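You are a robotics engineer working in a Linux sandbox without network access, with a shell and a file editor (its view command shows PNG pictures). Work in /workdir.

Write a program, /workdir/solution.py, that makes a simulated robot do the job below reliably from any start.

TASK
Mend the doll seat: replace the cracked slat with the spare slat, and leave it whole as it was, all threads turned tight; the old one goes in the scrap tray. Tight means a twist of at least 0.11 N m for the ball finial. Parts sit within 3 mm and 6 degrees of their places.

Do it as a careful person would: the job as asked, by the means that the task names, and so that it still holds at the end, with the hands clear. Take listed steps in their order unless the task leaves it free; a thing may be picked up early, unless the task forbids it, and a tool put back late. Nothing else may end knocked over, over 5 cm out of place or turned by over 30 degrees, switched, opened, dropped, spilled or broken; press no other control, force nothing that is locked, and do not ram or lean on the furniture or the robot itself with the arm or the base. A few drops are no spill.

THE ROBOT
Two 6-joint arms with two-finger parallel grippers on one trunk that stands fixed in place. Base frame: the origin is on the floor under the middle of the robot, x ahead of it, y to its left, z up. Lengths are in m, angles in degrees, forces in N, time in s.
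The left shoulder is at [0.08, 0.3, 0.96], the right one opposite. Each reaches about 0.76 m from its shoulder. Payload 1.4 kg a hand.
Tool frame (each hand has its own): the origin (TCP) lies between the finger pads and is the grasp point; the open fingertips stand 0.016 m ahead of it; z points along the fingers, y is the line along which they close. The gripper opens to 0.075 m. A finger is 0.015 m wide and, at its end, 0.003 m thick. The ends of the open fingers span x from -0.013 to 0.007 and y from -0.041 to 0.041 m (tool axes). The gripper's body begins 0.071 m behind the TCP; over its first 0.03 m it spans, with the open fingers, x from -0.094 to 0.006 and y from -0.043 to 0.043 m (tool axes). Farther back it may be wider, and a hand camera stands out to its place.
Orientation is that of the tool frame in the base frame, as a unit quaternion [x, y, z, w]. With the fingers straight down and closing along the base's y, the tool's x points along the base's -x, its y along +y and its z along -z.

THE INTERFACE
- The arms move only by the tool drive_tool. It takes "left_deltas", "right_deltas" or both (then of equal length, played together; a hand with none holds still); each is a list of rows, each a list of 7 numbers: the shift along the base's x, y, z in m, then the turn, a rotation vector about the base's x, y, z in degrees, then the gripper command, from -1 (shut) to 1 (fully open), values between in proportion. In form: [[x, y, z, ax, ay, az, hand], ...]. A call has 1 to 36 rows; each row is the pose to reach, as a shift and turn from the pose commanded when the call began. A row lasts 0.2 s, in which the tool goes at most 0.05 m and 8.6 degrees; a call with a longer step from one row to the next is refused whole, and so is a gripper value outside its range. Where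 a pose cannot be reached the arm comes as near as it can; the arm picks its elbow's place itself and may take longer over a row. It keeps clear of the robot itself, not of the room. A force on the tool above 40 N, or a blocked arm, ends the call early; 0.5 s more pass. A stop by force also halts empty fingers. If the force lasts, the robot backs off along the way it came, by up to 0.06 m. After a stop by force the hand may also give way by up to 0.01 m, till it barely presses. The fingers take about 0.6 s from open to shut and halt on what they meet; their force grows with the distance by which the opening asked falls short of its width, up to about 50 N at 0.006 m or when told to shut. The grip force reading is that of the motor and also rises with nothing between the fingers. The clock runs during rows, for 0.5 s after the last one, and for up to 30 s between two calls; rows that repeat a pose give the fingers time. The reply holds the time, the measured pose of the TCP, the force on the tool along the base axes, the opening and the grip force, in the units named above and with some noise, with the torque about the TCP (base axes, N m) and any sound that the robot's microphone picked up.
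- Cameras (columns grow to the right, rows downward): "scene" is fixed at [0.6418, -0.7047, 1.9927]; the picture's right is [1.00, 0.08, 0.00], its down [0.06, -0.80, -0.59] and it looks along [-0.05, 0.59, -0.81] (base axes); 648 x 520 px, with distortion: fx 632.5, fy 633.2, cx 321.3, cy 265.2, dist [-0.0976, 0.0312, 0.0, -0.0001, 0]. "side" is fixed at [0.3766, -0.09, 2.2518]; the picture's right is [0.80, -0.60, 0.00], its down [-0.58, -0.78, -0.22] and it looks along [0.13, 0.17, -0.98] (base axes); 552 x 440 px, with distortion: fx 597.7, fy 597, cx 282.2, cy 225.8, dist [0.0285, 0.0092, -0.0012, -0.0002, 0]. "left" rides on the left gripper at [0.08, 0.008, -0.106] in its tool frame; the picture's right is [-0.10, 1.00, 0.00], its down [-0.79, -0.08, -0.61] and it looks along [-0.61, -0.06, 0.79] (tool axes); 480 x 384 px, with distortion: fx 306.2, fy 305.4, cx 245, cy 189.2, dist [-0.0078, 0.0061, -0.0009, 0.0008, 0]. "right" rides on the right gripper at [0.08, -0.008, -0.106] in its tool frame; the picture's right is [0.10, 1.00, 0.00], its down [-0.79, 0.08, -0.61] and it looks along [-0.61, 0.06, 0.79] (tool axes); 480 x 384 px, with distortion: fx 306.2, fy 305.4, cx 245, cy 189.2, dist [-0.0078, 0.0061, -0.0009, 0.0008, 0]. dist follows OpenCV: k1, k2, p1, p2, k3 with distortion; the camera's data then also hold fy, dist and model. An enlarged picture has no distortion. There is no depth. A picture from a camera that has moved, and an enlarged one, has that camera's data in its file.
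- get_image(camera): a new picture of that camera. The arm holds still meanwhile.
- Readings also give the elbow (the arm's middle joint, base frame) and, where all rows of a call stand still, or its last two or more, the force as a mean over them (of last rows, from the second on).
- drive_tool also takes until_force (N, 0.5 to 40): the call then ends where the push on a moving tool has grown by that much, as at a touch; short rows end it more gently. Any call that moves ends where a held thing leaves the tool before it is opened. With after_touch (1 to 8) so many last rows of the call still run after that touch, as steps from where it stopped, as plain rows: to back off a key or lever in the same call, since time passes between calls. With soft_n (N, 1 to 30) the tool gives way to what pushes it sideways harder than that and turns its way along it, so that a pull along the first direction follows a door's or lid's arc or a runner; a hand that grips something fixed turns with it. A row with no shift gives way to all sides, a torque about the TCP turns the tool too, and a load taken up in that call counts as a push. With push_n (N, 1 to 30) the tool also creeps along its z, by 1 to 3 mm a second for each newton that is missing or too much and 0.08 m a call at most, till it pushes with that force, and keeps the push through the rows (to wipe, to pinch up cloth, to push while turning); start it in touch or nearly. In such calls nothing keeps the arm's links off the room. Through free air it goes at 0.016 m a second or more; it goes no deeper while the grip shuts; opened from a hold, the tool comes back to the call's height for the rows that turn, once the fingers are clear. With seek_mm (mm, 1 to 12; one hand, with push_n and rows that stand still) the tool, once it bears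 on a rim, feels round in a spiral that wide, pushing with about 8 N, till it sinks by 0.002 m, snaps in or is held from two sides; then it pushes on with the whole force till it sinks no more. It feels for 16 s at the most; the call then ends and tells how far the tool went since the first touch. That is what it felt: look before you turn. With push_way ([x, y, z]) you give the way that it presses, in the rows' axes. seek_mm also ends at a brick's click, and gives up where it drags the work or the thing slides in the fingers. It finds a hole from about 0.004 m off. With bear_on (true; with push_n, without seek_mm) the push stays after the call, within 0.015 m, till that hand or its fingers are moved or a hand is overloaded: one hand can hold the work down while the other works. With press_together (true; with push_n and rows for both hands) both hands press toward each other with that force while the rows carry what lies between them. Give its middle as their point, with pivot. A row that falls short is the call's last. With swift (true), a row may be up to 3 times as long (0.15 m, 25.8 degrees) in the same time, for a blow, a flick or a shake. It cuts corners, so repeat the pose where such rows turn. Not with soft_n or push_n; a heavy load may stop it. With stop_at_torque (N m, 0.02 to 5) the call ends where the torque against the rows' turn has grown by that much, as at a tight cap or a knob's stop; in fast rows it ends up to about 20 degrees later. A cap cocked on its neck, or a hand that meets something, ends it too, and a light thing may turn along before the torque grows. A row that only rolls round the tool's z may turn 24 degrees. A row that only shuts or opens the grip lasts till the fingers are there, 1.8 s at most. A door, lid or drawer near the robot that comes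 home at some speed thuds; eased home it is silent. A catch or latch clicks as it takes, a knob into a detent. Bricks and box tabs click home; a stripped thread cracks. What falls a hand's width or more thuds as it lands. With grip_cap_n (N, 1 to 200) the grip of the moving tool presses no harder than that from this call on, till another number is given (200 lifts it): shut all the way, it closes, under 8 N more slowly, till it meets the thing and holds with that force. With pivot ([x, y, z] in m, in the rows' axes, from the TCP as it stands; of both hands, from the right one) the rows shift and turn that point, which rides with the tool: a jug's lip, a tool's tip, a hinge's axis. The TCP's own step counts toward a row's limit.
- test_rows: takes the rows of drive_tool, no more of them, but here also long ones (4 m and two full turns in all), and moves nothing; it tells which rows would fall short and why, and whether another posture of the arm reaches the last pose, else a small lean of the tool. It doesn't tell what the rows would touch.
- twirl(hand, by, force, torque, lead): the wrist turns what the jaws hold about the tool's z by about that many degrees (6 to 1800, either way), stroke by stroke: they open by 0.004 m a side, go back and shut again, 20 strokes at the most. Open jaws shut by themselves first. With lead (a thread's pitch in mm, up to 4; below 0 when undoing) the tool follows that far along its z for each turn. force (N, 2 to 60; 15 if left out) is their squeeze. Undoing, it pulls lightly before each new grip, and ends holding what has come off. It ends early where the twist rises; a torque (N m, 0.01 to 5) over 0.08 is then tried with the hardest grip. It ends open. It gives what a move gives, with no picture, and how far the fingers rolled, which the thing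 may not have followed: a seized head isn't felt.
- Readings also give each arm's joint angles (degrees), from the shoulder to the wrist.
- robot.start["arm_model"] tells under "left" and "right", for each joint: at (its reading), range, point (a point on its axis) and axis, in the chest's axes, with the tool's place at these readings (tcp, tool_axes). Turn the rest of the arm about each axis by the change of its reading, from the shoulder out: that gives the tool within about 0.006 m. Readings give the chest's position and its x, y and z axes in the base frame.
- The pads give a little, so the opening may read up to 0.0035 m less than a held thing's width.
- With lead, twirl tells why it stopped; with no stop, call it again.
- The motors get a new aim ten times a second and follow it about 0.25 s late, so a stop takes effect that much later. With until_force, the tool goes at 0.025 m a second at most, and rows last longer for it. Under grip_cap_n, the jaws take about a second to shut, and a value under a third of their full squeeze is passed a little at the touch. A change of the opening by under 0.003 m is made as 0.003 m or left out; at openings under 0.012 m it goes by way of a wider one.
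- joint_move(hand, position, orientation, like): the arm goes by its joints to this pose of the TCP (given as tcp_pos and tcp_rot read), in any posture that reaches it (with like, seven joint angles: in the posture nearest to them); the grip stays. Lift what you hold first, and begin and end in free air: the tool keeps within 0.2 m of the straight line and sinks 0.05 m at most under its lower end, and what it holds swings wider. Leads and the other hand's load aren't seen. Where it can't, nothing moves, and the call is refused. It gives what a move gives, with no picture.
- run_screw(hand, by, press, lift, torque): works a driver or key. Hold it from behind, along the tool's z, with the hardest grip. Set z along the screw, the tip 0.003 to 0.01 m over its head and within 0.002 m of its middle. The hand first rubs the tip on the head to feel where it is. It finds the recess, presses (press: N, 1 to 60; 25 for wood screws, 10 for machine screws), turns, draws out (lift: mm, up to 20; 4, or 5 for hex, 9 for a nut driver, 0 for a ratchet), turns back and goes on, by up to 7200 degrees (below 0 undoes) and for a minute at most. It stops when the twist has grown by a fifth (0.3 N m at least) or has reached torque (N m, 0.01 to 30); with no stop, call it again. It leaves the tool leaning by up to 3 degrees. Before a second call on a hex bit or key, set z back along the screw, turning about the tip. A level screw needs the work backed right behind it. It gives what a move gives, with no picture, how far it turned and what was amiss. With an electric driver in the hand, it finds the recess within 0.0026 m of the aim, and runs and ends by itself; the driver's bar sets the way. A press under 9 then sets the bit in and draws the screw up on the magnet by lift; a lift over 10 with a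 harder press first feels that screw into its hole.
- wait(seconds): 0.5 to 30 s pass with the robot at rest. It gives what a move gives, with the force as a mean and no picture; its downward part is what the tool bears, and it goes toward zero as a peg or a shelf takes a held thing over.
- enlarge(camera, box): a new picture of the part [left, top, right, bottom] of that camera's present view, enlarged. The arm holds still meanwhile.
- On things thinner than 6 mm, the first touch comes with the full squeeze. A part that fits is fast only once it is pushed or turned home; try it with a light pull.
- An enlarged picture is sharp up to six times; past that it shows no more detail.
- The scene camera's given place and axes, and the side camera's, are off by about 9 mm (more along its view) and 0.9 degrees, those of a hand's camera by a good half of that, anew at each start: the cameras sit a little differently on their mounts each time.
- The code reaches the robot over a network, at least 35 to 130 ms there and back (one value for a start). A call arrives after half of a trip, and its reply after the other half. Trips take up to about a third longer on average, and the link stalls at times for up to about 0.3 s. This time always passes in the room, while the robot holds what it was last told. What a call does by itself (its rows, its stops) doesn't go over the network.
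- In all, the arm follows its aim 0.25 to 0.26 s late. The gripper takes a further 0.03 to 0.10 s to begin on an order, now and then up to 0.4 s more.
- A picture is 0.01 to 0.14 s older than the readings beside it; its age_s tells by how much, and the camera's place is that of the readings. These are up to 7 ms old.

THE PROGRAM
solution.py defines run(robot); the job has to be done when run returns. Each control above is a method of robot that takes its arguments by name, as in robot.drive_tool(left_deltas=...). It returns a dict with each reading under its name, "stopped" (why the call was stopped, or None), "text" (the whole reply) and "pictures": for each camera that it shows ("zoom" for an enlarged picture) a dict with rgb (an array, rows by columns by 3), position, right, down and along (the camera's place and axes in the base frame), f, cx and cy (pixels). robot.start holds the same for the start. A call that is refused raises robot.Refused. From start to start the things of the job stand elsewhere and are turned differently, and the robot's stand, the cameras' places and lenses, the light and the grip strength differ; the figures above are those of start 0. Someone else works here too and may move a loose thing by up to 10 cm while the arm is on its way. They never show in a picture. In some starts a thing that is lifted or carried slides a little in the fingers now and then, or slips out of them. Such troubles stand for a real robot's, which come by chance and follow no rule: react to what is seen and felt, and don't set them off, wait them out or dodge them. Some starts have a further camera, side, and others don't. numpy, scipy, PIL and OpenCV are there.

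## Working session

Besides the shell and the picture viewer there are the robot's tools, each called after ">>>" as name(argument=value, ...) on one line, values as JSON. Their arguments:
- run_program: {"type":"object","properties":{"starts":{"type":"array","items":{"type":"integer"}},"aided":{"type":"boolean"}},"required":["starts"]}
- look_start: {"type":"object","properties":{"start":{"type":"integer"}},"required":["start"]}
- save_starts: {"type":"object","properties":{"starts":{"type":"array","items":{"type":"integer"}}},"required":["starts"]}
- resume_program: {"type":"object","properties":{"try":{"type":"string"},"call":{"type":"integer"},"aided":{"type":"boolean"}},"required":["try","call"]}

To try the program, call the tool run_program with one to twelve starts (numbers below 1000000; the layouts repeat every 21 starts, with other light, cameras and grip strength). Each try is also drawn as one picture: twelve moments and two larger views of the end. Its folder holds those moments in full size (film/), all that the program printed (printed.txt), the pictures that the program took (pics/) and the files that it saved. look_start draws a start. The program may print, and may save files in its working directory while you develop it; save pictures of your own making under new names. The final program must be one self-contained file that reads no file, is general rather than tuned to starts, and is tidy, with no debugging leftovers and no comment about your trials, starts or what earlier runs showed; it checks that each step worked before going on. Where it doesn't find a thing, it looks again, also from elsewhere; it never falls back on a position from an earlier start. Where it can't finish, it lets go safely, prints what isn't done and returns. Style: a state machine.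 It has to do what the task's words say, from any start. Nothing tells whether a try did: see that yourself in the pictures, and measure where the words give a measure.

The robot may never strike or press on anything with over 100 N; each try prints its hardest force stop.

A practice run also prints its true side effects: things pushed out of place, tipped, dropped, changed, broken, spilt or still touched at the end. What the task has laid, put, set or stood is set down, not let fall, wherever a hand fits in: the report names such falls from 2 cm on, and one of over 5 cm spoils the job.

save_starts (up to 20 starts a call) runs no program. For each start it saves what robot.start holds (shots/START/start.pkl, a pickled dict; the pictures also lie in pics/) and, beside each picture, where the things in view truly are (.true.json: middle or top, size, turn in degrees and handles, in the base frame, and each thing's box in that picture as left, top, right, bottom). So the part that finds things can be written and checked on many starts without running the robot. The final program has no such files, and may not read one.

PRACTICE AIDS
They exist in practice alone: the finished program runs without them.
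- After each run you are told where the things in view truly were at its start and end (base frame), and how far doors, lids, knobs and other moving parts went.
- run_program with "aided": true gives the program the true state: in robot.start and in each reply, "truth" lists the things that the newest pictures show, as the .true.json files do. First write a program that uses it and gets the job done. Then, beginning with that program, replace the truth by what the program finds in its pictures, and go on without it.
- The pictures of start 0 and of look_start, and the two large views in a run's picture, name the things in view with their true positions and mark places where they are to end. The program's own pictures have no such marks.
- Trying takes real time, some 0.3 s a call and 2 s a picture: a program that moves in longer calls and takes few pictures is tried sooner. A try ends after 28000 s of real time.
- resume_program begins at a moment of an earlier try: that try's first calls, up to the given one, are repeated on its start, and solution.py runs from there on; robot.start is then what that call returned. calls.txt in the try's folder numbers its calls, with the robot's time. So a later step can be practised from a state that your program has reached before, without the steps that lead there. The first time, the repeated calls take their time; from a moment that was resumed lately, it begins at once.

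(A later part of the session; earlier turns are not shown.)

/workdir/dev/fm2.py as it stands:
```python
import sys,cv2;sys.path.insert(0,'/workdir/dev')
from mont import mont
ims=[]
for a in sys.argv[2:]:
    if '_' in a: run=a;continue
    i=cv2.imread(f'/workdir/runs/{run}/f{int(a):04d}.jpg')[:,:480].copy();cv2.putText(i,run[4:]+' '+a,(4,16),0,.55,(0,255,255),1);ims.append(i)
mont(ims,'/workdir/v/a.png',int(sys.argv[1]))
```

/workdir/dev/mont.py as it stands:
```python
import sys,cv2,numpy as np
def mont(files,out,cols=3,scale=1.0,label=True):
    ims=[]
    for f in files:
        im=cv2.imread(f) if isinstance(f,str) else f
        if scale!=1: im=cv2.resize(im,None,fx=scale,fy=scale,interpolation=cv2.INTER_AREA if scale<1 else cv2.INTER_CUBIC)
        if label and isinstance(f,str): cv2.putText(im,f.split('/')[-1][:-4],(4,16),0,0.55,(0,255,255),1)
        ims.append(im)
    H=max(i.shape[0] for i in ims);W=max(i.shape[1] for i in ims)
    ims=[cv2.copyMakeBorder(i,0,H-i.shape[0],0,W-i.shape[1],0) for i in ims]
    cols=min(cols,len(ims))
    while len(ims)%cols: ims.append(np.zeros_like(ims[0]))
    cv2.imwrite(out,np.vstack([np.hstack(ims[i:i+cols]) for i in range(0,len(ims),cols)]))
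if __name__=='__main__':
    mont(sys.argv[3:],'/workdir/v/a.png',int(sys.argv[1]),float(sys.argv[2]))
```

```bash
cd /workdir/dev; cat p4_arm.py
```

```text
# ---------------------------------------------------------------- the arms

JOINTS = [0, 1, 3, 4, 5, 6]
STIFFNESS = np.array([80.0, 80.0, 80.0, 10.0, 10.0, 10.0])
PLAY = np.array([0.2, 0.03, 0.08, 0.0, 0.13, 0.06]) * DEG
USUAL_LAG = np.array([[0.4, 1.25, 0.85, 1.15, 1.05, 1.0], [-0.35, -1.65, -1.3, -1.2, -1.0, -1.05]]) * DEG
TOUCH = 2.5     # the push, in N, beyond what it takes to get the shoulder moving
FULL_OPENING = 0.075
FINGERTIP = np.array([0.0062, 0.0015, 0.0155])


class Trouble(Exception):
    """A step did not work out."""


class Chain:
    """An arm's kinematics, from the model that the robot gives."""

    def __init__(self, start, side):
        model, chest = start["arm_model"][side], np.array(start["chest position"])
        self.zero = np.radians(model["at"])[JOINTS]
        self.limits = np.radians(model["range"])[JOINTS]
        self.points = np.array(model["point"])[JOINTS] + chest
        axes = np.array(model["axis"])[JOINTS]
        self.axes = axes / np.linalg.norm(axes, axis=1, keepdims=True)
        self.tip = pose(np.array(model["tcp"]) + chest,
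                        Rotation.from_matrix(np.array(model["tool_axes"]).T).as_matrix())

    def forward(self, angles):
        """The tool's pose and its Jacobian."""
        frame, axes, points = np.eye(4), [], []
        for axis, point, angle in zip(self.axes, self.points, angles - self.zero):
            axes.append(frame[:3, :3] @ axis)
            points.append(carry(frame, point))
            spin = rotation(axis * angle)
            frame = frame @ pose(point - spin @ point, spin)
        frame = frame @ self.tip
        return frame, np.vstack([np.cross(axes, frame[:3, 3] - np.array(points)).T, np.transpose(axes)])

    def solve(self, goal, seed=None):
        """Joint angles for a tool pose, or None."""
        if seed is None:
            seed = self.zero.copy()
            out = goal[:3, 3] - self.points[0]
            swing = np.arctan2(out[1], out[0])
            seed[0] = swing * self.axes[0, 2]
            seed[5] = wrap(heading(goal) + 180 - swing / DEG) * DEG * np.sign(self.axes[5, 2])
        angles = seed.copy()
        for _ in range(30):
            frame, jacobian = self.forward(angles)
            miss = gap(frame, goal)
            if np.linalg.norm(miss) < 1e-6:
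                return angles
            step = np.linalg.solve(jacobian.T @ jacobian + 1e-6 * np.eye(6), jacobian.T @ miss)
            angles = angles + step * min(1, 0.4 / np.abs(step).max())
        return None

    def room(self, angles):
        """Degrees left to the nearest joint limit."""
        if angles is None:
            return -90.0
        return np.minimum(angles - self.limits[:, 0], self.limits[:, 1] - angles).min() / DEG


class Link:
    """The robot and its latest readings."""

    def __init__(self, robot):
        self.robot, self.readings = robot, robot.start

    def call(self, name, **arguments):
        try:
            reply = getattr(self.robot, name)(**arguments)
        except self.robot.Refused as refusal:
            raise Trouble(f"{name} was refused: {refusal}") from refusal
        if "left_tcp_pos" in reply:
            self.readings = reply
        return reply

    def picture(self, camera, box=None):
        if box is None:
            return self.robot.get_image(camera=camera)["pictures"][camera]
        return self.robot.enlarge(camera=camera, box=[int(round(v)) for v in box])["pictures"]["zoom"]


class Arm:
    """Moves one hand by its true pose: allows for the joints' friction and for what its camera saw of their error."""

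    def __init__(self, link, side):
        self.link, self.side = link, side
        self.chain = Chain(link.robot.start, side)
        self.error, self.offset, self.slack = np.zeros(6), np.zeros(3), np.zeros(6)
        self.usual = self.error, self.offset
        tie = np.block([[np.eye(6), np.zeros((6, 3))], [-self.chain.forward(self.chain.zero)[1][:3], np.eye(3)]])
        self.likely_errors = tie * np.r_[np.array([1, 1, 1.5, 3, 2.5, 2.5]) * DEG, np.full(3, 6 * MM)]
        self.doubt = self.likely_errors @ self.likely_errors.T
        self.seen_at = self.motors()
        self.lag = USUAL_LAG.copy()
        self.aim = self.motors()
        self.grip = 1.0
        picture = link.robot.start["pictures"][side]
        self.mount = inverse(self.chain.forward(self.aim)[0]) @ camera_pose(picture)
        self.neutral, self.calibrated = None, False
        self.body = Body(self.tool)
        self.kick = np.full((2, 6), 1.3)

    def reading(self, name):
        return self.link.readings[f"{self.side}_{name}"]

    @property
    def opening(self):
        return self.reading("opening")

    def motors(self):
        """The motors' angles, refined by the finer reading of the tool's pose."""
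        angles = np.radians(self.reading("joint angles"))[JOINTS]
        frame, jacobian = self.chain.forward(angles)
        read = pose(self.reading("tcp_pos"), Rotation.from_quat(self.reading("tcp_rot")).as_matrix())
        trust = np.repeat([1 / 1e-4, 1 / 6e-4], 3)
        system = np.vstack([jacobian * trust[:, None], np.eye(6) / 5e-4])
        return angles + np.linalg.lstsq(system, np.r_[gap(frame, read) * trust, np.zeros(6)], rcond=None)[0]

    def joints(self):
        return self.motors() + self.slack

    def forward(self, angles):
        """The tool's true pose and its Jacobian."""
        frame, jacobian = self.chain.forward(angles + self.error)
        return shift(*self.offset) @ frame, jacobian

    @property
    def tool(self):
        return self.forward(self.joints())[0]

    def jacobian(self, point):
        """How each joint shifts and turns a thing at this point that goes with the hand."""
        frame, jacobian = self.forward(self.joints())
        jacobian[:3] += np.cross(jacobian[3:].T, point - frame[:3, 3]).T
        return jacobian

    def believe(self, tool, angles):
        """Take this as the tool's true pose at these angles, and share the surprise out among the arm's errors."""
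        travel = min(1.0, np.abs(angles - self.seen_at).max() / (30 * DEG)) + 0.02
        self.doubt += travel * np.diag(np.r_[np.full(6, 0.25 * DEG), np.full(3, 2.5 * MM)] ** 2)
        self.seen_at = angles
        for _ in range(3):
            frame, jacobian = self.forward(angles)
            effect = np.c_[jacobian, np.eye(6, 3)]
            gain = self.doubt @ effect.T @ np.linalg.inv(effect @ self.doubt @ effect.T + 1e-9 * np.eye(6))
            change = gain @ gap(frame, tool)
            self.error, self.offset = self.error + change[:6], self.offset + change[6:]
        self.doubt -= gain @ effect @ self.doubt

    def forget(self, share):
        """Draw the arm's errors back toward those that hold all over the table."""
        self.error = self.error + share * (self.usual[0] - self.error)
        self.offset = self.offset + share * (self.usual[1] - self.offset)

    def sees(self, tool, point):
        """Whether the camera shows this point ahead of the fingers with the tool at this pose."""
        right, down, along = carry(inverse(tool @ self.mount), point)
        return abs(right) < 0.7 * along and -0.55 * along < down < 0.3 * along

    def uncertainty(self):
        """How far off the tool may be before a look."""
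        return spread(4, 4, 4, 1, 1, 1) + np.repeat([0, np.sqrt(np.trace(self.doubt[3:6, 3:6]) / 3)], 3)

    def angles_for(self, tool, seed=None):
        angles = self.chain.solve(shift(*-self.offset) @ tool, None if seed is None else seed + self.error)
        return None if angles is None else angles - self.error

    def room(self, tool):
        return self.chain.room(self.angles_for(tool))

    def at_ease(self, tool):
        """Whether the arm reaches this pose well inside its limits and with its elbow bent."""
        angles = self.angles_for(tool)
        return self.chain.room(angles) > 5 and angles[2] > 50 * DEG

    def send(self, aims, **options):
        """Play a list of motor aims, split into rows and calls that the robot accepts."""
        aims = [np.clip(aim, self.chain.limits[:, 0] + 0.2 * DEG, self.chain.limits[:, 1] - 0.2 * DEG) for aim in aims]
        rows, last = [], self.aim
        for aim in aims:
            step = gap(self.chain.forward(last)[0], self.chain.forward(aim)[0])
            count = int(max(np.linalg.norm(step[:3]) / 0.04, np.linalg.norm(step[3:]) / (7.8 * DEG))) + 1
            rows += [last + (aim - last) * (i + 1) / count for i in range(count)]
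            last = aim
        while rows:
            batch, rows = rows[:36], rows[36:]
            begin = self.chain.forward(self.aim)[0]
            steps = [gap(begin, self.chain.forward(aim)[0]) for aim in batch]
            deltas = [[*map(float, step[:3]), *map(float, step[3:] / DEG), float(self.grip)] for step in steps]
            reply = self.link.call("drive_tool", **{f"{self.side}_deltas": deltas}, **options)
            self.aim = batch[-1]
            stopped = reply["stopped"] or next((reply[key] for key in reply if "out of reach" in key), None)
            if stopped:
                self.anchor()
                return stopped
        return None

    def anchor(self):
        """Make the commanded pose a known one again."""
        self.aim = self.motors()
        frame = self.chain.forward(self.aim)[0]
        try:
            self.link.call("joint_move", hand=self.side, position=frame[:3, 3].tolist(),
                           orientation=Rotation.from_matrix(frame[:3, :3]).as_quat().tolist(),
                           like=list(self.reading("joint angles")))
        except Trouble as trouble:
            print(trouble)

    def follow(self, path, rest=1, **options):
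        """Take the motors through these angles, each aimed ahead by its friction."""
        last, ahead = self.joints(), self.aim - self.joints()
        way, run, aims = np.zeros(6), np.zeros(6), []
        mark = last.copy()
        for index, angles in enumerate(path):
            coming = path[min(index + 2, len(path) - 1)] - mark
            now = np.where(np.abs(coming) > 0.12 * DEG, np.sign(coming), way)
            run = np.where(now == way, run, 0) + np.abs(angles - last)
            way = now
            mark = np.where(way * (angles - mark) > 0, angles, mark)
            ahead = np.where(way > 0, self.lag[0] + PLAY, np.where(way < 0, self.lag[1] - PLAY, ahead))
            if not aims and np.abs(last + ahead - self.aim).max() > 0.5 * DEG:
                aims.append(0.2 * self.aim + 0.8 * (last + ahead))
            aims.append(np.where(way == 0, self.aim, angles + ahead))
            last = angles
        stopped = self.send(aims + aims[-1:] * rest, **options)
        self.slack = np.where(way == 0, self.slack, -way * PLAY)
        if not stopped:
            seen = self.aim - self.motors()
            for row, sign in enumerate((1, -1)):
                usable = (way == sign) & (run > 0.6 * DEG) & (np.abs(seen / USUAL_LAG[row] - 1) < 0.7)
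                self.lag[row, usable] += 0.35 * (seen - self.lag[row])[usable]
        return stopped

    def bear(self, path, press, ease):
        """Go on from the first of these angles through the others while pressing down; ease takes the press off again."""
        middle, half = self.lag.mean(0), (self.lag[0] - self.lag[1]) / 2
        aims = []
        for angles, motion in zip(path, np.gradient(path, axis=0)):
            load = -press * self.chain.forward(angles)[1][2] / STIFFNESS
            way = np.clip(motion / (0.05 * DEG) + np.clip(load / half, -1, 1), -1, 1)
            aims.append(angles + middle + way * half + load)
        stopped = self.send(aims + aims[-1:] + [path[-1] + middle] * ease)
        if stopped:
            raise Trouble(f"the {self.side} arm was stopped: {stopped}")

    def plan(self, goals, speed, angles=None, turn_speed=38.0):
        """Motor angles, one set for each row, along straight lines through these tool poses."""
        angles, path = self.joints() if angles is None else angles, []
        frame = self.forward(angles)[0]
        for goal in goals:
            step = gap(frame, goal)
            seconds = max(np.linalg.norm(step[:3]) / speed, np.linalg.norm(step[3:]) / DEG / turn_speed)
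            count = max(1, int(np.ceil(seconds / 0.2)))
            parts = list(np.arange(1, count + 1) / count)
            if count > 2 and goal is goals[-1]:
                parts.insert(-1, 1 - 0.3 / count)
            for part in parts:
                angles = self.angles_for(moved(frame, step * part), angles)
                if self.chain.room(angles) < -1.0:
                    raise Trouble(f"the {self.side} arm cannot reach {moved(frame, step * part)[:3, 3].round(3)}")
                path.append(angles)
            frame = goal
        return path

    def go(self, path, **options):
        stopped = self.follow(path, **options)
        if stopped:
            raise Trouble(f"the {self.side} arm was stopped: {stopped}")

    def move(self, *goals, speed=0.1, **options):
        self.go(self.plan(goals, speed), **options)

    def nudge(self, change):
        """Step the motors by a fraction of their friction's width, with pulses of one row."""
        goal, middle, half = self.motors() + change, self.lag.mean(0), (self.lag[0] - self.lag[1]) / 2
        for _ in range(6):
            before = self.motors()
            left = np.where(change != 0, goal - before, 0)
            active = np.abs(left) > 0.035 * DEG
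            if not active.any():
                break
            which = (left[active] < 0).astype(int), np.nonzero(active)[0]
            pulse = np.zeros(6)
            pulse[active] = (np.sign(left) * half)[active] * (self.kick[which] + 1.6 * np.sqrt(np.abs(left[active]) / DEG))
            self.send([np.where(active, before, goal) + middle + pulse, goal + middle])
            share = (self.motors() - before)[active] / left[active]
            self.kick[which] = np.clip(self.kick[which] + 0.2 * np.clip(0.8 - share, -1.5, 1), 0.5, 2.4)

    def sink(self, depth, push=np.zeros(6)):
        """Lower the tool by the shoulder alone, so that no other joint breaks loose but those that push it aside."""
        angles, half = self.motors(), (self.lag[0] - self.lag[1]) / 2
        change = -depth / self.chain.forward(angles)[1][2, 1]
        parts = np.array([0, 0] * bool(push.any()) + [0, 0.35, 0.7, 1, 1])
        aims = np.tile(angles + self.lag.mean(0) + push + half * np.clip(push / (0.2 * DEG), -1, 1), (len(parts), 1))
        aims[:, 1] = angles[1] + self.lag[int(change < 0), 1] + change * parts
        self.send(aims)

    def touch_down(self, steps=6):
        """Lower the hand till it, or what it holds, rests on something."""
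        lever = abs(self.forward(self.joints())[1][2, 1])
        stride = lever * (self.lag[0, 1] / 2 + TOUCH * lever / STIFFNESS[1])
        for _ in range(steps):
            height = self.tool[2, 3]
            self.sink(stride)
            note("sink", round((height - self.tool[2, 3]) * 1e3, 1), "of", round(stride * 1e3, 1))  # dev
            if height - self.tool[2, 3] < 0.3 * stride:
                return self.relax()
        raise Trouble(f"the {self.side} hand finds nothing to rest on")

    def relax(self):
        """Stop pressing on whatever the hand bears against."""
        self.send([self.motors() + self.lag.mean(0)] * 2)

    def permits(self, tools):
        """Whether the robot would let the hand go through these poses, with room for the joints' lag."""
        begin = self.chain.forward(self.aim)[0]
        solved = [self.angles_for(tool) for tool in tools]
        if min(map(self.chain.room, solved)) < 2:
            return False
        steps = [gap(begin, shift(-0.005, 0, -0.008) @ self.chain.forward(angles)[0]) for angles in solved]
        deltas = [[*map(float, step[:3]), *map(float, step[3:] / DEG), float(self.grip)] for step in steps]
        return "fall short" not in self.link.call("test_rows", **{f"{self.side}_deltas": deltas})["text"]

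    def set_opening(self, width, **options):
        self.grip = float(np.clip(2 * width / FULL_OPENING - 1, -1, 1))
        self.send([self.aim] * 2, **options)

    def close(self, force):
        self.grip = -1.0
        self.send([self.aim] * 3, grip_cap_n=float(force))
        return self.opening

    def shoot(self, box=None):
        return Shot(self, self.joints(), self.opening, self.link.picture(self.side, box))

    def calibrate(self, shots):
        """Find where the camera sits on the hand from the two open fingertips, if both show clearly."""
        views = [shot.view(Body(np.eye(4))) for shot in shots]
        brightest = np.max([view.rgb for view in views], axis=(0, 3))
        half, rays = np.mean([shot.opening for shot in shots]) / 2 + FINGERTIP[1], []
        for side in (-1, 1):
            tip = find_tip(brightest, views[0].project([FINGERTIP[0], side * half, FINGERTIP[2]]))
            if tip is None:
                return
            rays.append(views[0].rays(tip)[0])
        reach = np.linalg.lstsq(np.c_[-rays[0], rays[1]], [0, 2 * half, 0], rcond=None)[0]
        place = FINGERTIP * [1, 0, 1] - (reach[0] * rays[0] + reach[1] * rays[1]) / 2
        if np.linalg.norm(place - self.mount[:3, 3]) < 0.02:
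            self.mount[:3, 3], self.neutral = place, np.median([view.neutral for view in views], axis=0)
            self.calibrated = True


class Shot(namedtuple("Shot", "arm angles opening picture")):
    """A picture from a hand's camera and how the arm stood."""

    def tool(self):
        return Body(self.arm.forward(self.angles)[0], sigma=self.arm.uncertainty())

    def view(self, tool):
        """The picture, hung on a body that stands for the tool."""
        screens = hand_pieces(tool, self.opening) + [Body(np.eye(4), TRUNK)]
        return View(self.picture, Body(self.arm.mount, parent=tool), self.arm.neutral, screens)


def hand_pieces(tool, opening):
    fingers = [Body(shift(y=side * opening / 2), FINGERS[side], tool) for side in (-1, 1)]
    return fingers + [Body(np.eye(4), PALM, tool)]


def hand_bodies(frame, opening):
    """A whole hand with its tool at this pose; the first body stands for the tool."""
    tool = Body(frame, WRIST)
    return [tool, *hand_pieces(tool, opening)]


def camera_pose(picture):
    axes = np.c_[picture["right"], picture["down"], picture["along"]]
    return pose(picture["position"], Rotation.from_matrix(axes).as_matrix())


def find_tip(brightness, near, reach=36):
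    """The top of the dark finger that enters a window of the picture from below."""
    u, v = np.round(near).astype(int) - reach
    window = cv2.resize(brightness[v:v + 2 * reach, u:u + 2 * reach], None, fx=4, fy=4, interpolation=cv2.INTER_CUBIC)
    dark, bright = np.percentile(window[-20:], 8), np.median(window[:60])
    labels = cv2.connectedComponents((window < (dark + bright) / 2).astype(np.uint8))[1]
    counts = np.bincount(labels[-1])[1:]
    if bright < 1.5 * dark or not counts.any():
        return None
    rows, columns = np.nonzero(labels == counts.argmax() + 1)
    top = rows.min()
    if top < 8:
        return None
    return np.array([(columns[rows < top + 5].mean() + 0.5) / 4 - 0.5 + u, top / 4 - 0.5 + v])
```

```bash
cd /workdir/dev; L=../runs/054_start12/log.txt; sed -n '/## cp 420/,/## cp 957/p' $L | grep -E "## cp|leftfi" | sed -E 's/.*look#([0-9]+).*(leftfi:[0-9\/]+).*/\1 \2/' | tr '\n' ' ' | cut -c1-3000; echo; L=../runs/054_start3/log.txt; sed -n '/## cp 424/,/## cp 1254/p' $L | grep -E "## cp|leftfi|truth \('ball" | sed -E 's/.*look#([0-9]+).*(leftfi:[0-9\/]+).*/\1 \2/' | tr '\n' ' ' | cut -c1-4000; echo;  L=../runs/054_start20/log.txt; sed -n '/## cp 369/,/## cp 1120/p' $L | grep -E "## cp|leftfi|truth \('ball" | sed -E 's/.*look#([0-9]+).*(leftfi:[0-9\/]+).*/\1 \2/' | tr '\n' ' ' | cut -c1-3000
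```

```text
## cp 420 remove top rail t=767.3 ## cp 439 park top rail t=790.6 444 leftfi:7/15 446 leftfi:22/24 449 leftfi:23/24 451 leftfi:27/28 455 leftfi:36/37 458 leftfi:28/30 ## cp 458 remove top slat t=813.6 ## cp 472 park top slat t=834.8 477 leftfi:17/17 479 leftfi:8/12 482 leftfi:7/12 484 leftfi:18/22 486 leftfi:8/9 493 leftfi:8/9 ## cp 493 remove middle slat t=863.5 ## cp 516 park middle slat t=892.7 521 leftfi:13/14 523 leftfi:10/11 526 leftfi:8/10 528 leftfi:15/17 535 leftfi:9/13 539 leftfi:1/1 542 leftfi:13/14 ## cp 542 remove cracked slat t=928.2 ## cp 573 hand_over cracked slat t=965.5 ## cp 595 scrap cracked slat t=997.0 600 leftfi:11/11 603 leftfi:10/10 607 leftfi:8/9 ## cp 612 fetch spare slat t=1061.4 ## cp 641 fit spare slat t=1090.9 ## cp 707 fetch middle slat t=1160.5 712 leftfi:11/14 714 leftfi:10/12 716 leftfi:10/12 718 leftfi:1/2 725 leftfi:1/2 727 leftfi:1/2 731 leftfi:16/17 ## cp 731 fit middle slat t=1185.4 ## cp 809 fetch top slat t=1260.5 814 leftfi:8/8 816 leftfi:6/8 818 leftfi:10/11 833 leftfi:11/12 ## cp 833 fit top slat t=1285.4 ## cp 879 fetch top rail t=1335.5 884 leftfi:16/16 886 leftfi:24/26 888 leftfi:28/31 890 leftfi:26/28 897 leftfi:31/33 899 leftfi:36/37 903 leftfi:29/30 ## cp 903 fit top rail t=1362.4 ## cp 950 fetch left finial t=1411.3 957 leftfi:2/39 ## cp 957 recover  t=1421.2 

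## cp 424 park left finial t=776.0 429 leftfi:30/30 431 leftfi:29/30 433 leftfi:90/118 435 leftfi:26/28 439 leftfi:28/29       truth ('ball fi', 442, 322, 744, -2.0, 0) ('ball fi', 598, 479, 736, 28.0, 2) 442 leftfi:36/43 ## cp 442 remove top rail t=796.5 ## cp 468 park top rail t=827.5 473 leftfi:14/15 475 leftfi:25/27 478 leftfi:26/27 480 leftfi:11/12 485 leftfi:8/9 ## cp 488 remove top slat t=852.3 ## cp 509 park top slat t=879.6 514 leftfi:13/15 516 leftfi:25/27 519 leftfi:24/27 521 leftfi:24/26 526 leftfi:33/34 529 leftfi:27/28 ## cp 529 remove middle slat t=905.1 ## cp 551 park middle slat t=934.3 556 leftfi:17/17 558 leftfi:15/15 561 leftfi:14/15 563 leftfi:21/22 568 leftfi:6/6 571 leftfi:12/16 ## cp 571 remove cracked slat t=960.0 ## cp 596 hand_over cracked slat t=993.2 ## cp 632 scrap cracked slat t=1038.7 ## cp 650 fetch spare slat t=1099.5 ## cp 678 fit spare slat t=1129.2 ## cp 784 fetch middle slat t=1230.1 789 leftfi:16/17 791 leftfi:9/11 793 leftfi:18/18 795 leftfi:5/5 802 leftfi:10/11 804 leftfi:10/11 808 leftfi:14/17 ## cp 808 fit middle slat t=1255.7 ## cp 904 fetch top slat t=1350.3 909 leftfi:18/18 911 leftfi:25/27 913 leftfi:27/28 917 leftfi:24/25 919 leftfi:28/29 926 leftfi:29/30 928 leftfi:31/31 932 leftfi:27/27 ## cp 932 fit top slat t=1380.0 ## cp 991 fetch top rail t=1444.5 996 leftfi:14/16 998 leftfi:6/7 1014 leftfi:8/12 ## cp 1016 recover  t=1473.4 ## cp 1025 search top rail t=1489.8 ## cp 1078 shots t=1576.6 ## cp 1078 fetch top rail t=1576.6 1084 leftfi:14/14 1086 leftfi:12/13 1097 leftfi:14/16 1101 leftfi:39/46 ## cp 1101 fit top rail t=1629.5 ## cp 1103 recover  t=1635.3 ## cp 1112 search top rail t=1651.5 ## cp 1165 shots t=1738.4 ## cp 1165 fetch top rail t=1738.4 1170 leftfi:12/14 1188 leftfi:8/10 1192 leftfi:7/9 ## cp 1192 fit top rail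 t=1794.9 ## cp 1239 fetch left finial t=1845.7 1246 leftfi:4/37 ## cp 1246 recover  t=1855.8 ## cp 1254 search left finial t=1871.5 

## cp 369 park left finial t=704.3 374 leftfi:25/25 376 leftfi:24/25 378 leftfi:96/116 380 leftfi:22/24 382 leftfi:22/23 386 leftfi:23/24       truth ('ball fi', 470, 372, 744, -71.0, 0) ('ball fi', 642, 508, 736, -49.0, 0) 389 leftfi:37/37 ## cp 389 remove top rail t=726.4 ## cp 408 park top rail t=751.3 415 leftfi:24/24 418 leftfi:40/44 420 leftfi:15/18 425 leftfi:20/21 428 leftfi:13/13 ## cp 428 remove top slat t=774.8 ## cp 449 park top slat t=801.8 454 leftfi:14/15 456 leftfi:26/26 459 leftfi:25/27 461 leftfi:24/25 466 leftfi:31/31 469 leftfi:26/26 ## cp 469 remove middle slat t=826.6 ## cp 485 park middle slat t=850.5 490 leftfi:16/16 492 leftfi:14/15 495 leftfi:13/13 497 leftfi:29/30 499 leftfi:19/21 504 leftfi:9/9 507 leftfi:20/21 ## cp 507 remove cracked slat t=877.9 ## cp 532 hand_over cracked slat t=911.0 ## cp 587 scrap cracked slat t=972.3 591 leftfi:6/6 593 leftfi:10/10 596 leftfi:9/9 601 leftfi:9/10 ## cp 606 fetch spare slat t=1031.2 ## cp 630 fit spare slat t=1054.3 ## cp 834 fetch middle slat t=1230.8 839 leftfi:20/20 841 leftfi:18/18 848 leftfi:14/15 850 leftfi:16/16 852 leftfi:11/11 859 leftfi:12/12 861 leftfi:12/12 865 leftfi:20/20 ## cp 865 fit middle slat t=1263.6 ## cp 917 fetch top slat t=1317.7 922 leftfi:16/17 924 leftfi:24/26 931 leftfi:27/27 933 leftfi:26/27 935 leftfi:29/29 942 leftfi:30/31 944 leftfi:30/31 948 leftfi:23/26 ## cp 948 fit top slat t=1348.9 ## cp 1002 fetch top rail t=1404.7 1007 leftfi:16/16 1009 leftfi:14/14 1011 leftfi:11/13 1013 leftfi:4/5 1015 leftfi:10/11 1017 leftfi:8/12 1024 leftfi:7/9 1031 leftfi:8/10 1038 leftfi:9/11 1045 leftfi:7/11 1049 leftfi:8/9 1051 leftfi:21/21 1055 leftfi:21/22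 ## cp 1055 fit top rail t=1455.1 ## cp 1112 fetch left finial t=1511.6 ## cp 1112 recover  t=1511.6 ## cp 1120 fetch left finial t=1528.8 
```

```bash
cd /workdir/dev; L=../runs/054_start3/log.txt; sed -n '/## cp 1239/,/## cp 1360/p' $L | cut -c1-170 | grep -v align | head -40; python3 fm2.py 3 054_start12 903 955 957 054_start3 1192 1244 1246
```

```text
## cp 1239 fetch left finial t=1845.7
1846 fetch by left [ -2.81  -4.04  24.18  17.32 -33.14  53.31]
      look#1244 [-0.6 -0.2 -0.5 -1.4  0.7  0.1] seat [482. 165.] -27 
      look#1246 [-0.6 -0.2 -0.5 -1.4  0.7  0.1] seat [482. 165.] -27 leftfi:4/37
TROUBLE 1855.8 fetch Missing('the left finial is not to be seen') ['fetch', 'take', 'close_on', 'travel', 'look', 'look']
## cp 1246 recover  t=1855.8
## cp 1254 search left finial t=1871.5
## cp 1307 shots t=1958.2
      truth ('ball fi', 506, 472, 732, 60.0, 73) ('cracked', 759, -165, 728, 106.0, 90)
1958 find left finial 104 104 10 [488. 472. 729.] 74 -43
## cp 1307 fetch left finial t=1958.2
1958 fetch by left [-10.87   0.    17.15  -0.   -95.    -0.  ]
      look#1313 [-0.6 -0.2 -0.5 -1.4  0.7  0.1] seat [482. 166.] -27 
      look#1315 [-0.3 -0.1 -0.1 -1.1  0.6 -0.1] seat [482. 166.] -27 leftfi:37/37
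      look#1317 [-0.3 -0.  -0.1 -1.1  0.6  0.1] seat [482. 166.] -27 leftfi:34/39
      look#1319 [-0.3  0.  -0.1 -1.1  0.5  0.1] seat [482. 166.] -27 leftfi:39/41
      look#1326 [-0.3  0.  -0.1 -1.1  0.5 -0. ] seat [482. 166.] -27 leftfi:39/40
      look#1333 [-0.4 -0.  -0.1 -1.2  0.5  0.1] seat [482. 166.] -27 leftfi:35/35
      look#1335 [-0.4 -0.1 -0.1 -1.3  0.5  0.1] seat [482. 166.] -27 leftfi:23/23
      look#1338 [-0.4 -0.1 -0.1 -1.3  0.5  0.1] seat [482. 166.] -27 leftfi:108/119
## cp 1338 park left finial t=2018.0
2018 place [ -12.31  309.21    7.59 -102.87   17.34  129.77]
      look#1343 [-0.4 -0.1 -0.1 -1.3  0.5  0.1] seat [482. 166.] -27 leftfi:25/25
      look#1345 [-0.4 -0.1 -0.1 -1.3  0.5  0.1] seat [482. 166.] -27 leftfi:26/26
      look#1347 [-0.4 -0.1 -0.1 -1.3  0.5  0.1] seat [482. 166.] -27 leftfi:104/117
      look#1349 [-0.4 -0.1 -0.1 -1.3  0.5  0.1] seat [482. 166.] -27 leftfi:26/26
      look#1353 [-0.4 -0.1 -0.1 -1.3  0.5  0.1] seat [482. 166.] -27 leftfi:26/26
2040 sink 7.5 of 14.4
2041 sink 0.3 of 14.4
      look#1357 [-0.4 -0.1 -0.1 -1.3  0.5  0.1] seat [482. 166.] -27 leftfi:24/25
2042 down [ 0.16 -0.56  3.17 -2.13  0.12 -0.24]
      truth ('ball fi', 443, 322, 744, -2.0, 0) ('ball fi', 497, 565, 732, -169.0, 79)
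      look#1360 [-0.9 -0.  -0.2 -1.4 -0.7  0.1] seat [482. 166.] -27 leftfi:37/39
## cp 1360 fetch left finial t=2046.4
```

View /workdir/v/a.png

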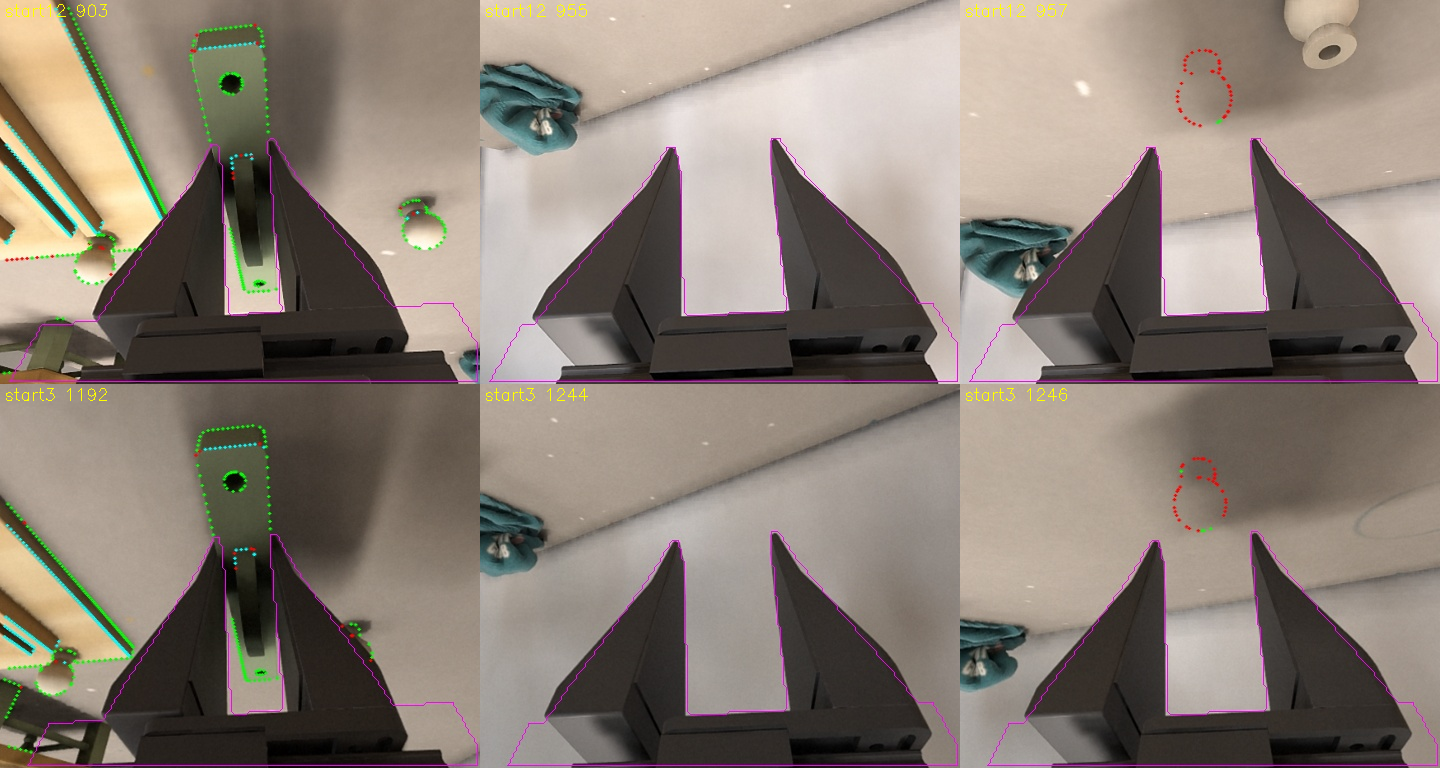

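```bash
cd /workdir/dev; L=../runs/054_start0/log.txt; sed -n '/## cp 456/,/## cp 642/p' $L | cut -c1-190 | head -60; L=../runs/054_start11/log.txt; sed -n '/## cp 1045/,/## cp 1135/p' $L | cut -c1-190
```

```text
## cp 456 remove cracked slat t=840.4
      look#460 [ 0.9 -0.4  0.2  1.8  2.3  1.6] seat [493. 292.] 34 seat:130/135 cracke:17/17 topsla:55/61 toprai:78/81 leftfi:11/12
      look#462 [ 0.8 -0.3  0.2  1.9  2.3  1.6] seat [493. 292.] 34 seat:159/166 middle:54/55 topsla:60/61 toprai:82/83 leftfi:15/17
853 align [-2.51 -0.44 -6.54  0.21  0.15 -0.38]
      look#464 [ 0.7 -0.4  0.4  2.1  2.2  1.6] seat [493. 291.] 34 seat:143/182 stand:19/19 middle:52/52 topsla:45/56 toprai:71/74 leftfi:17/19
855 align [-2.38 -1.2  -2.35  0.   -0.05  0.03]
      look#471 [ 0.9 -0.4  0.5  2.1  2.4  1.5] seat [493. 291.] 34 seat:152/196 stand:21/21 middle:48/49 topsla:48/48 toprai:67/72 leftfi:16/18
862 align [-0.66 -0.35 -0.31  0.23 -0.63  0.17]
      look#473 [ 0.8 -0.3  0.5  2.1  2.3  1.5] seat [493. 291.] 34 seat:168/213 stand:21/21 middle:49/51 topsla:41/46 toprai:67/72 leftfi:17/19
      look#475 [ 0.1 -1.1  0.3  1.4  0.   0.7] seat [488. 297.] 33 seat:113/177 stand:24/24 middle:54/62 topsla:58/66 toprai:53/81 leftfi:10/17
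866 out 19.3 [-1.29  0.2  24.04 -1.61  1.54  0.45]
      truth ('doll se', 515, 240, 820, 33.0, 4) ('cracked', 483, 289, 827, 33.0, 4)
      look#477 [ 0.1 -1.1  0.3  1.4  0.   0.7] seat [482. 294.] 35 seat:60/156 stand:13/13 middle:61/74 topsla:73/78 toprai:90/94 leftfi:13/16
TROUBLE 871.9 remove Missing('the seat is not to be seen') ['remove', 'draw_out', 'look', 'look']
## cp 477 recover  t=871.9
## cp 482 search seat t=881.5
   REPLY 504 heard thud
## cp 535 shots t=968.3
      truth ('back sl', 435, 415, 724, -61.0, 90) ('ball fi', 562, 504, 732, -140.0, 90)
968 find seat 27 162 1 [376. 118. 720.] 0 -45
TROUBLE 968.3 search Missing('the seat is not to be seen') ['search']
## cp 535 recover  t=968.3
## cp 540 search seat t=979.9
## cp 602 shots t=1080.4
      truth ('back sl', 435, 415, 724, -61.0, 90) ('ball fi', 562, 504, 732, -140.0, 90)
1080 find seat 60 100 1 [551. 505. 720.] 0 -116
## cp 602 hand_over cracked slat t=1080.4
      look#607 [ 0.7 -2.7  0.5  0.1  1.6  4.2] seat [551. 505.] -116 tray:29/29 cracke:163/174
      look#611 [ -1.7   3.2  -3.    5.7   0.3 -10. ] seat [551. 505.] -116 cracke:27/29
      look#613 [-1.6  2.9 -2.9  5.9  0.5 -9.8] seat [551. 505.] -116 cracke:60/70
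      look#615 [-1.5  4.3 -4.3  3.7  1.  -7.7] seat [551. 505.] -116 cracke:61/74
1105 align [-0.   -0.15 -0.16 -2.58  0.78  0.65]
      look#617 [-2.1  4.3 -4.9  3.4  0.5 -6.9] seat [551. 505.] -116 cracke:64/71
1106 align [-1.8  -1.13  3.04 -0.3   0.3   0.13]
      look#624 [-3.   4.3 -5.1  3.4  2.  -6.5] seat [551. 505.] -116 cracke:75/79
1112 align [-5.73 -2.56 -2.61  0.09 -0.05  4.42]
      look#626 [-3.2  4.2 -4.9  3.5  2.6 -6.6] seat [551. 505.] -116 cracke:73/78
1114 align [-1.57 -2.29 -2.71  0.04  0.11 -0.39]
      look#633 [-3.4  4.3 -4.7  3.6  2.7 -7. ] seat [551. 505.] -116 cracke:43/46
1121 align [ 0.36  0.46  0.4   0.36  0.04 -0.13]
      look#635 [-3.6  4.5 -4.4  4.5  2.6 -8.9] seat [551. 505.] -116 cracke:30/32
      look#642 [-3.6  4.5 -4.4  4.5  2.6 -8.9] seat [551. 505.] -116 cracke:184/224
## cp 642 scrap cracked slat t=1132.3
## cp 1045 fetch left finial t=1432.1
1432 fetch by left [ -0.09  -4.37  24.66  23.21 -23.69  86.61]
      look#1050 [-1.7 -0.7 -0.3 -0.9 -1.6  3.2] seat [488. 172.] -61 
      look#1052 [-1.6 -0.6 -0.3 -1.3 -1.8  3.3] seat [488. 172.] -61 leftfi:36/36
1442 align [ 1.99  3.22 -1.01  0.04  0.33  0.19]
      look#1056 [-1.5 -0.6 -0.3 -1.4 -1.7  3.2] seat [488. 172.] -61 leftfi:34/34
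1446 align [ 0.06  0.23 -1.79 -1.2   0.93  0.35]
      look#1058 [-1.4 -0.8 -0.3 -1.4 -1.6  3.2] seat [488. 172.] -61 leftfi:38/40
1447 align [-0.36  2.59 -0.08  0.05 -0.    0.12]
      look#1065 [-1.4 -0.8 -0.3 -1.4 -1.9  3.4] seat [488. 172.] -61 leftfi:38/40
1453 align [-0.56  0.27 -0.85 -0.46  0.15  0.08]
      look#1067 [-1.4 -0.8 -0.4 -1.6 -2.1  3.5] seat [488. 172.] -61 leftfi:27/28
      look#1070 [-1.4 -0.8 -0.4 -1.6 -2.1  3.5] seat [488. 172.] -61 leftfi:89/117
## cp 1070 fit left finial t=1456.8
      look#1073 [-1.2 -1.  -0.2 -1.6 -2.5  3.1] seat [490. 171.] -60 seat:9/10 tray:41/44 toprai:62/62 leftfi:26/26
      look#1075 [-1.1 -0.9 -0.2 -1.6 -2.   3. ] seat [489. 171.] -61 seat:16/16 tray:42/44 middle:24/24 topsla:35/35 toprai:63/64 leftfi:26/26
      look#1077 [-1.1 -1.  -0.3 -1.8 -1.8  3. ] seat [489. 172.] -61 seat:30/36 tray:43/43 middle:20/20 topsla:30/31 toprai:106/110 leftfi:103/117
1466 align [  1.15  -1.79 -11.08  -0.48  -0.67  -1.11]
      look#1079 [-1.  -0.9 -0.2 -1.7 -2.1  3. ] seat [490. 172.] -61 seat:21/21 tray:43/45 middle:33/33 topsla:44/44 toprai:65/67 leftfi:23/25
1468 align [ 1.73 -0.82 -3.42 -0.07 -0.52  0.2 ]
      look#1086 [-1.  -0.8 -0.2 -1.7 -2.   3. ] seat [490. 172.] -61 seat:19/19 tray:44/47 middle:38/39 topsla:46/46 toprai:63/63 leftfi:25/26
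1475 align [ 0.82  0.12  0.84 -0.17 -0.71  0.14]
1477 sink 7.2 of 15.2
1478 sink 0.3 of 15.2
      look#1091 [-0.8 -0.7 -0.3 -1.8 -1.5  3. ] seat [491. 172.] -61 seat:41/41 tray:44/45 middle:40/40 topsla:46/46 toprai:144/161 leftfi:103/117
1479 PECK [0.5  0.36 3.24] spot [ 6.44 -0.1 ] cot 1.83 drop 0.00 next [ 0.7 -0. ]
      truth ('doll se', 432, 143, 815, -60.0, 0) ('ball fi', 363, 375, 744, -41.0, 0) ('ball fi', 520, 111, 927, -21.0, 3)
1490 sink 7.7 of 15.2
1492 sink 0.3 of 15.2
      look#1105 [-0.9 -0.7 -0.4 -1.8 -1.5  2.9] seat [491. 172.] -61 seat:26/26 tray:46/46 middle:49/49 topsla:47/47 toprai:123/138 leftfi:107/116
1493 PECK [-4.51 -0.87  0.94] spot [ 0.51 -1.3 ] cot 1.73 drop 1.96 next [ 0.7 -0. ]
      truth ('doll se', 432, 143, 815, -60.0, 0) ('ball fi', 363, 375, 744, -41.0, 0) ('ball fi', 517, 108, 925, -21.0, 1)
## cp 1107 tighten left finial t=1499.3
      look#1110 [-0.9 -0.8 -0.3 -1.8 -1.7  2.9] seat [491. 173.] -61 seat:22/24 tray:44/47 middle:45/45 topsla:44/44 toprai:45/58 leftfi:21/41
1505 align [-3.09  2.08  4.76  0.15  0.55  0.16]
   REPLY 1111 heard thud
      look#1112 [-0.9 -0.7 -0.3 -1.7 -1.6  2.9] seat [491. 173.] -61 seat:17/17 tray:45/47 middle:45/45 topsla:45/45 toprai:58/58 leftfi:21/42
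1506 align [-0.41  1.14 -3.02  0.07  0.16 -0.17]
   REPLY 1113 heard thud, thud
      look#1119 [-0.8 -0.8 -0.3 -1.8 -1.5  2.9] seat [491. 174.] -61 seat:19/19 tray:46/48 middle:42/42 topsla:42/42 toprai:61/61 leftfi:28/40
1512 align [-1.97  0.97 -2.04 -0.18  0.37 -0.2 ]
      look#1126 [-0.8 -0.8 -0.3 -1.8 -1.5  2.9] seat [491. 174.] -61 seat:20/20 tray:45/45 middle:47/47 topsla:44/44 toprai:56/58 leftfi:24/42
1518 align [ 0.27  0.36 -2.9  -0.41 -0.1  -0.21]
1518 height 187.47 5.82 30 100
      truth ('doll se', 432, 143, 815, -60.0, 0) ('ball fi', 363, 375, 744, -41.0, 0) ('ball fi', 205, -478, 12, -143.0, 90)
TROUBLE 1521.6 tighten Missing('the left finial is not between the fingers') ['tighten', 'screw', 'stroke', 'clasp']
## cp 1127 recover  t=1521.6
## cp 1135 search left finial t=1536.3
```

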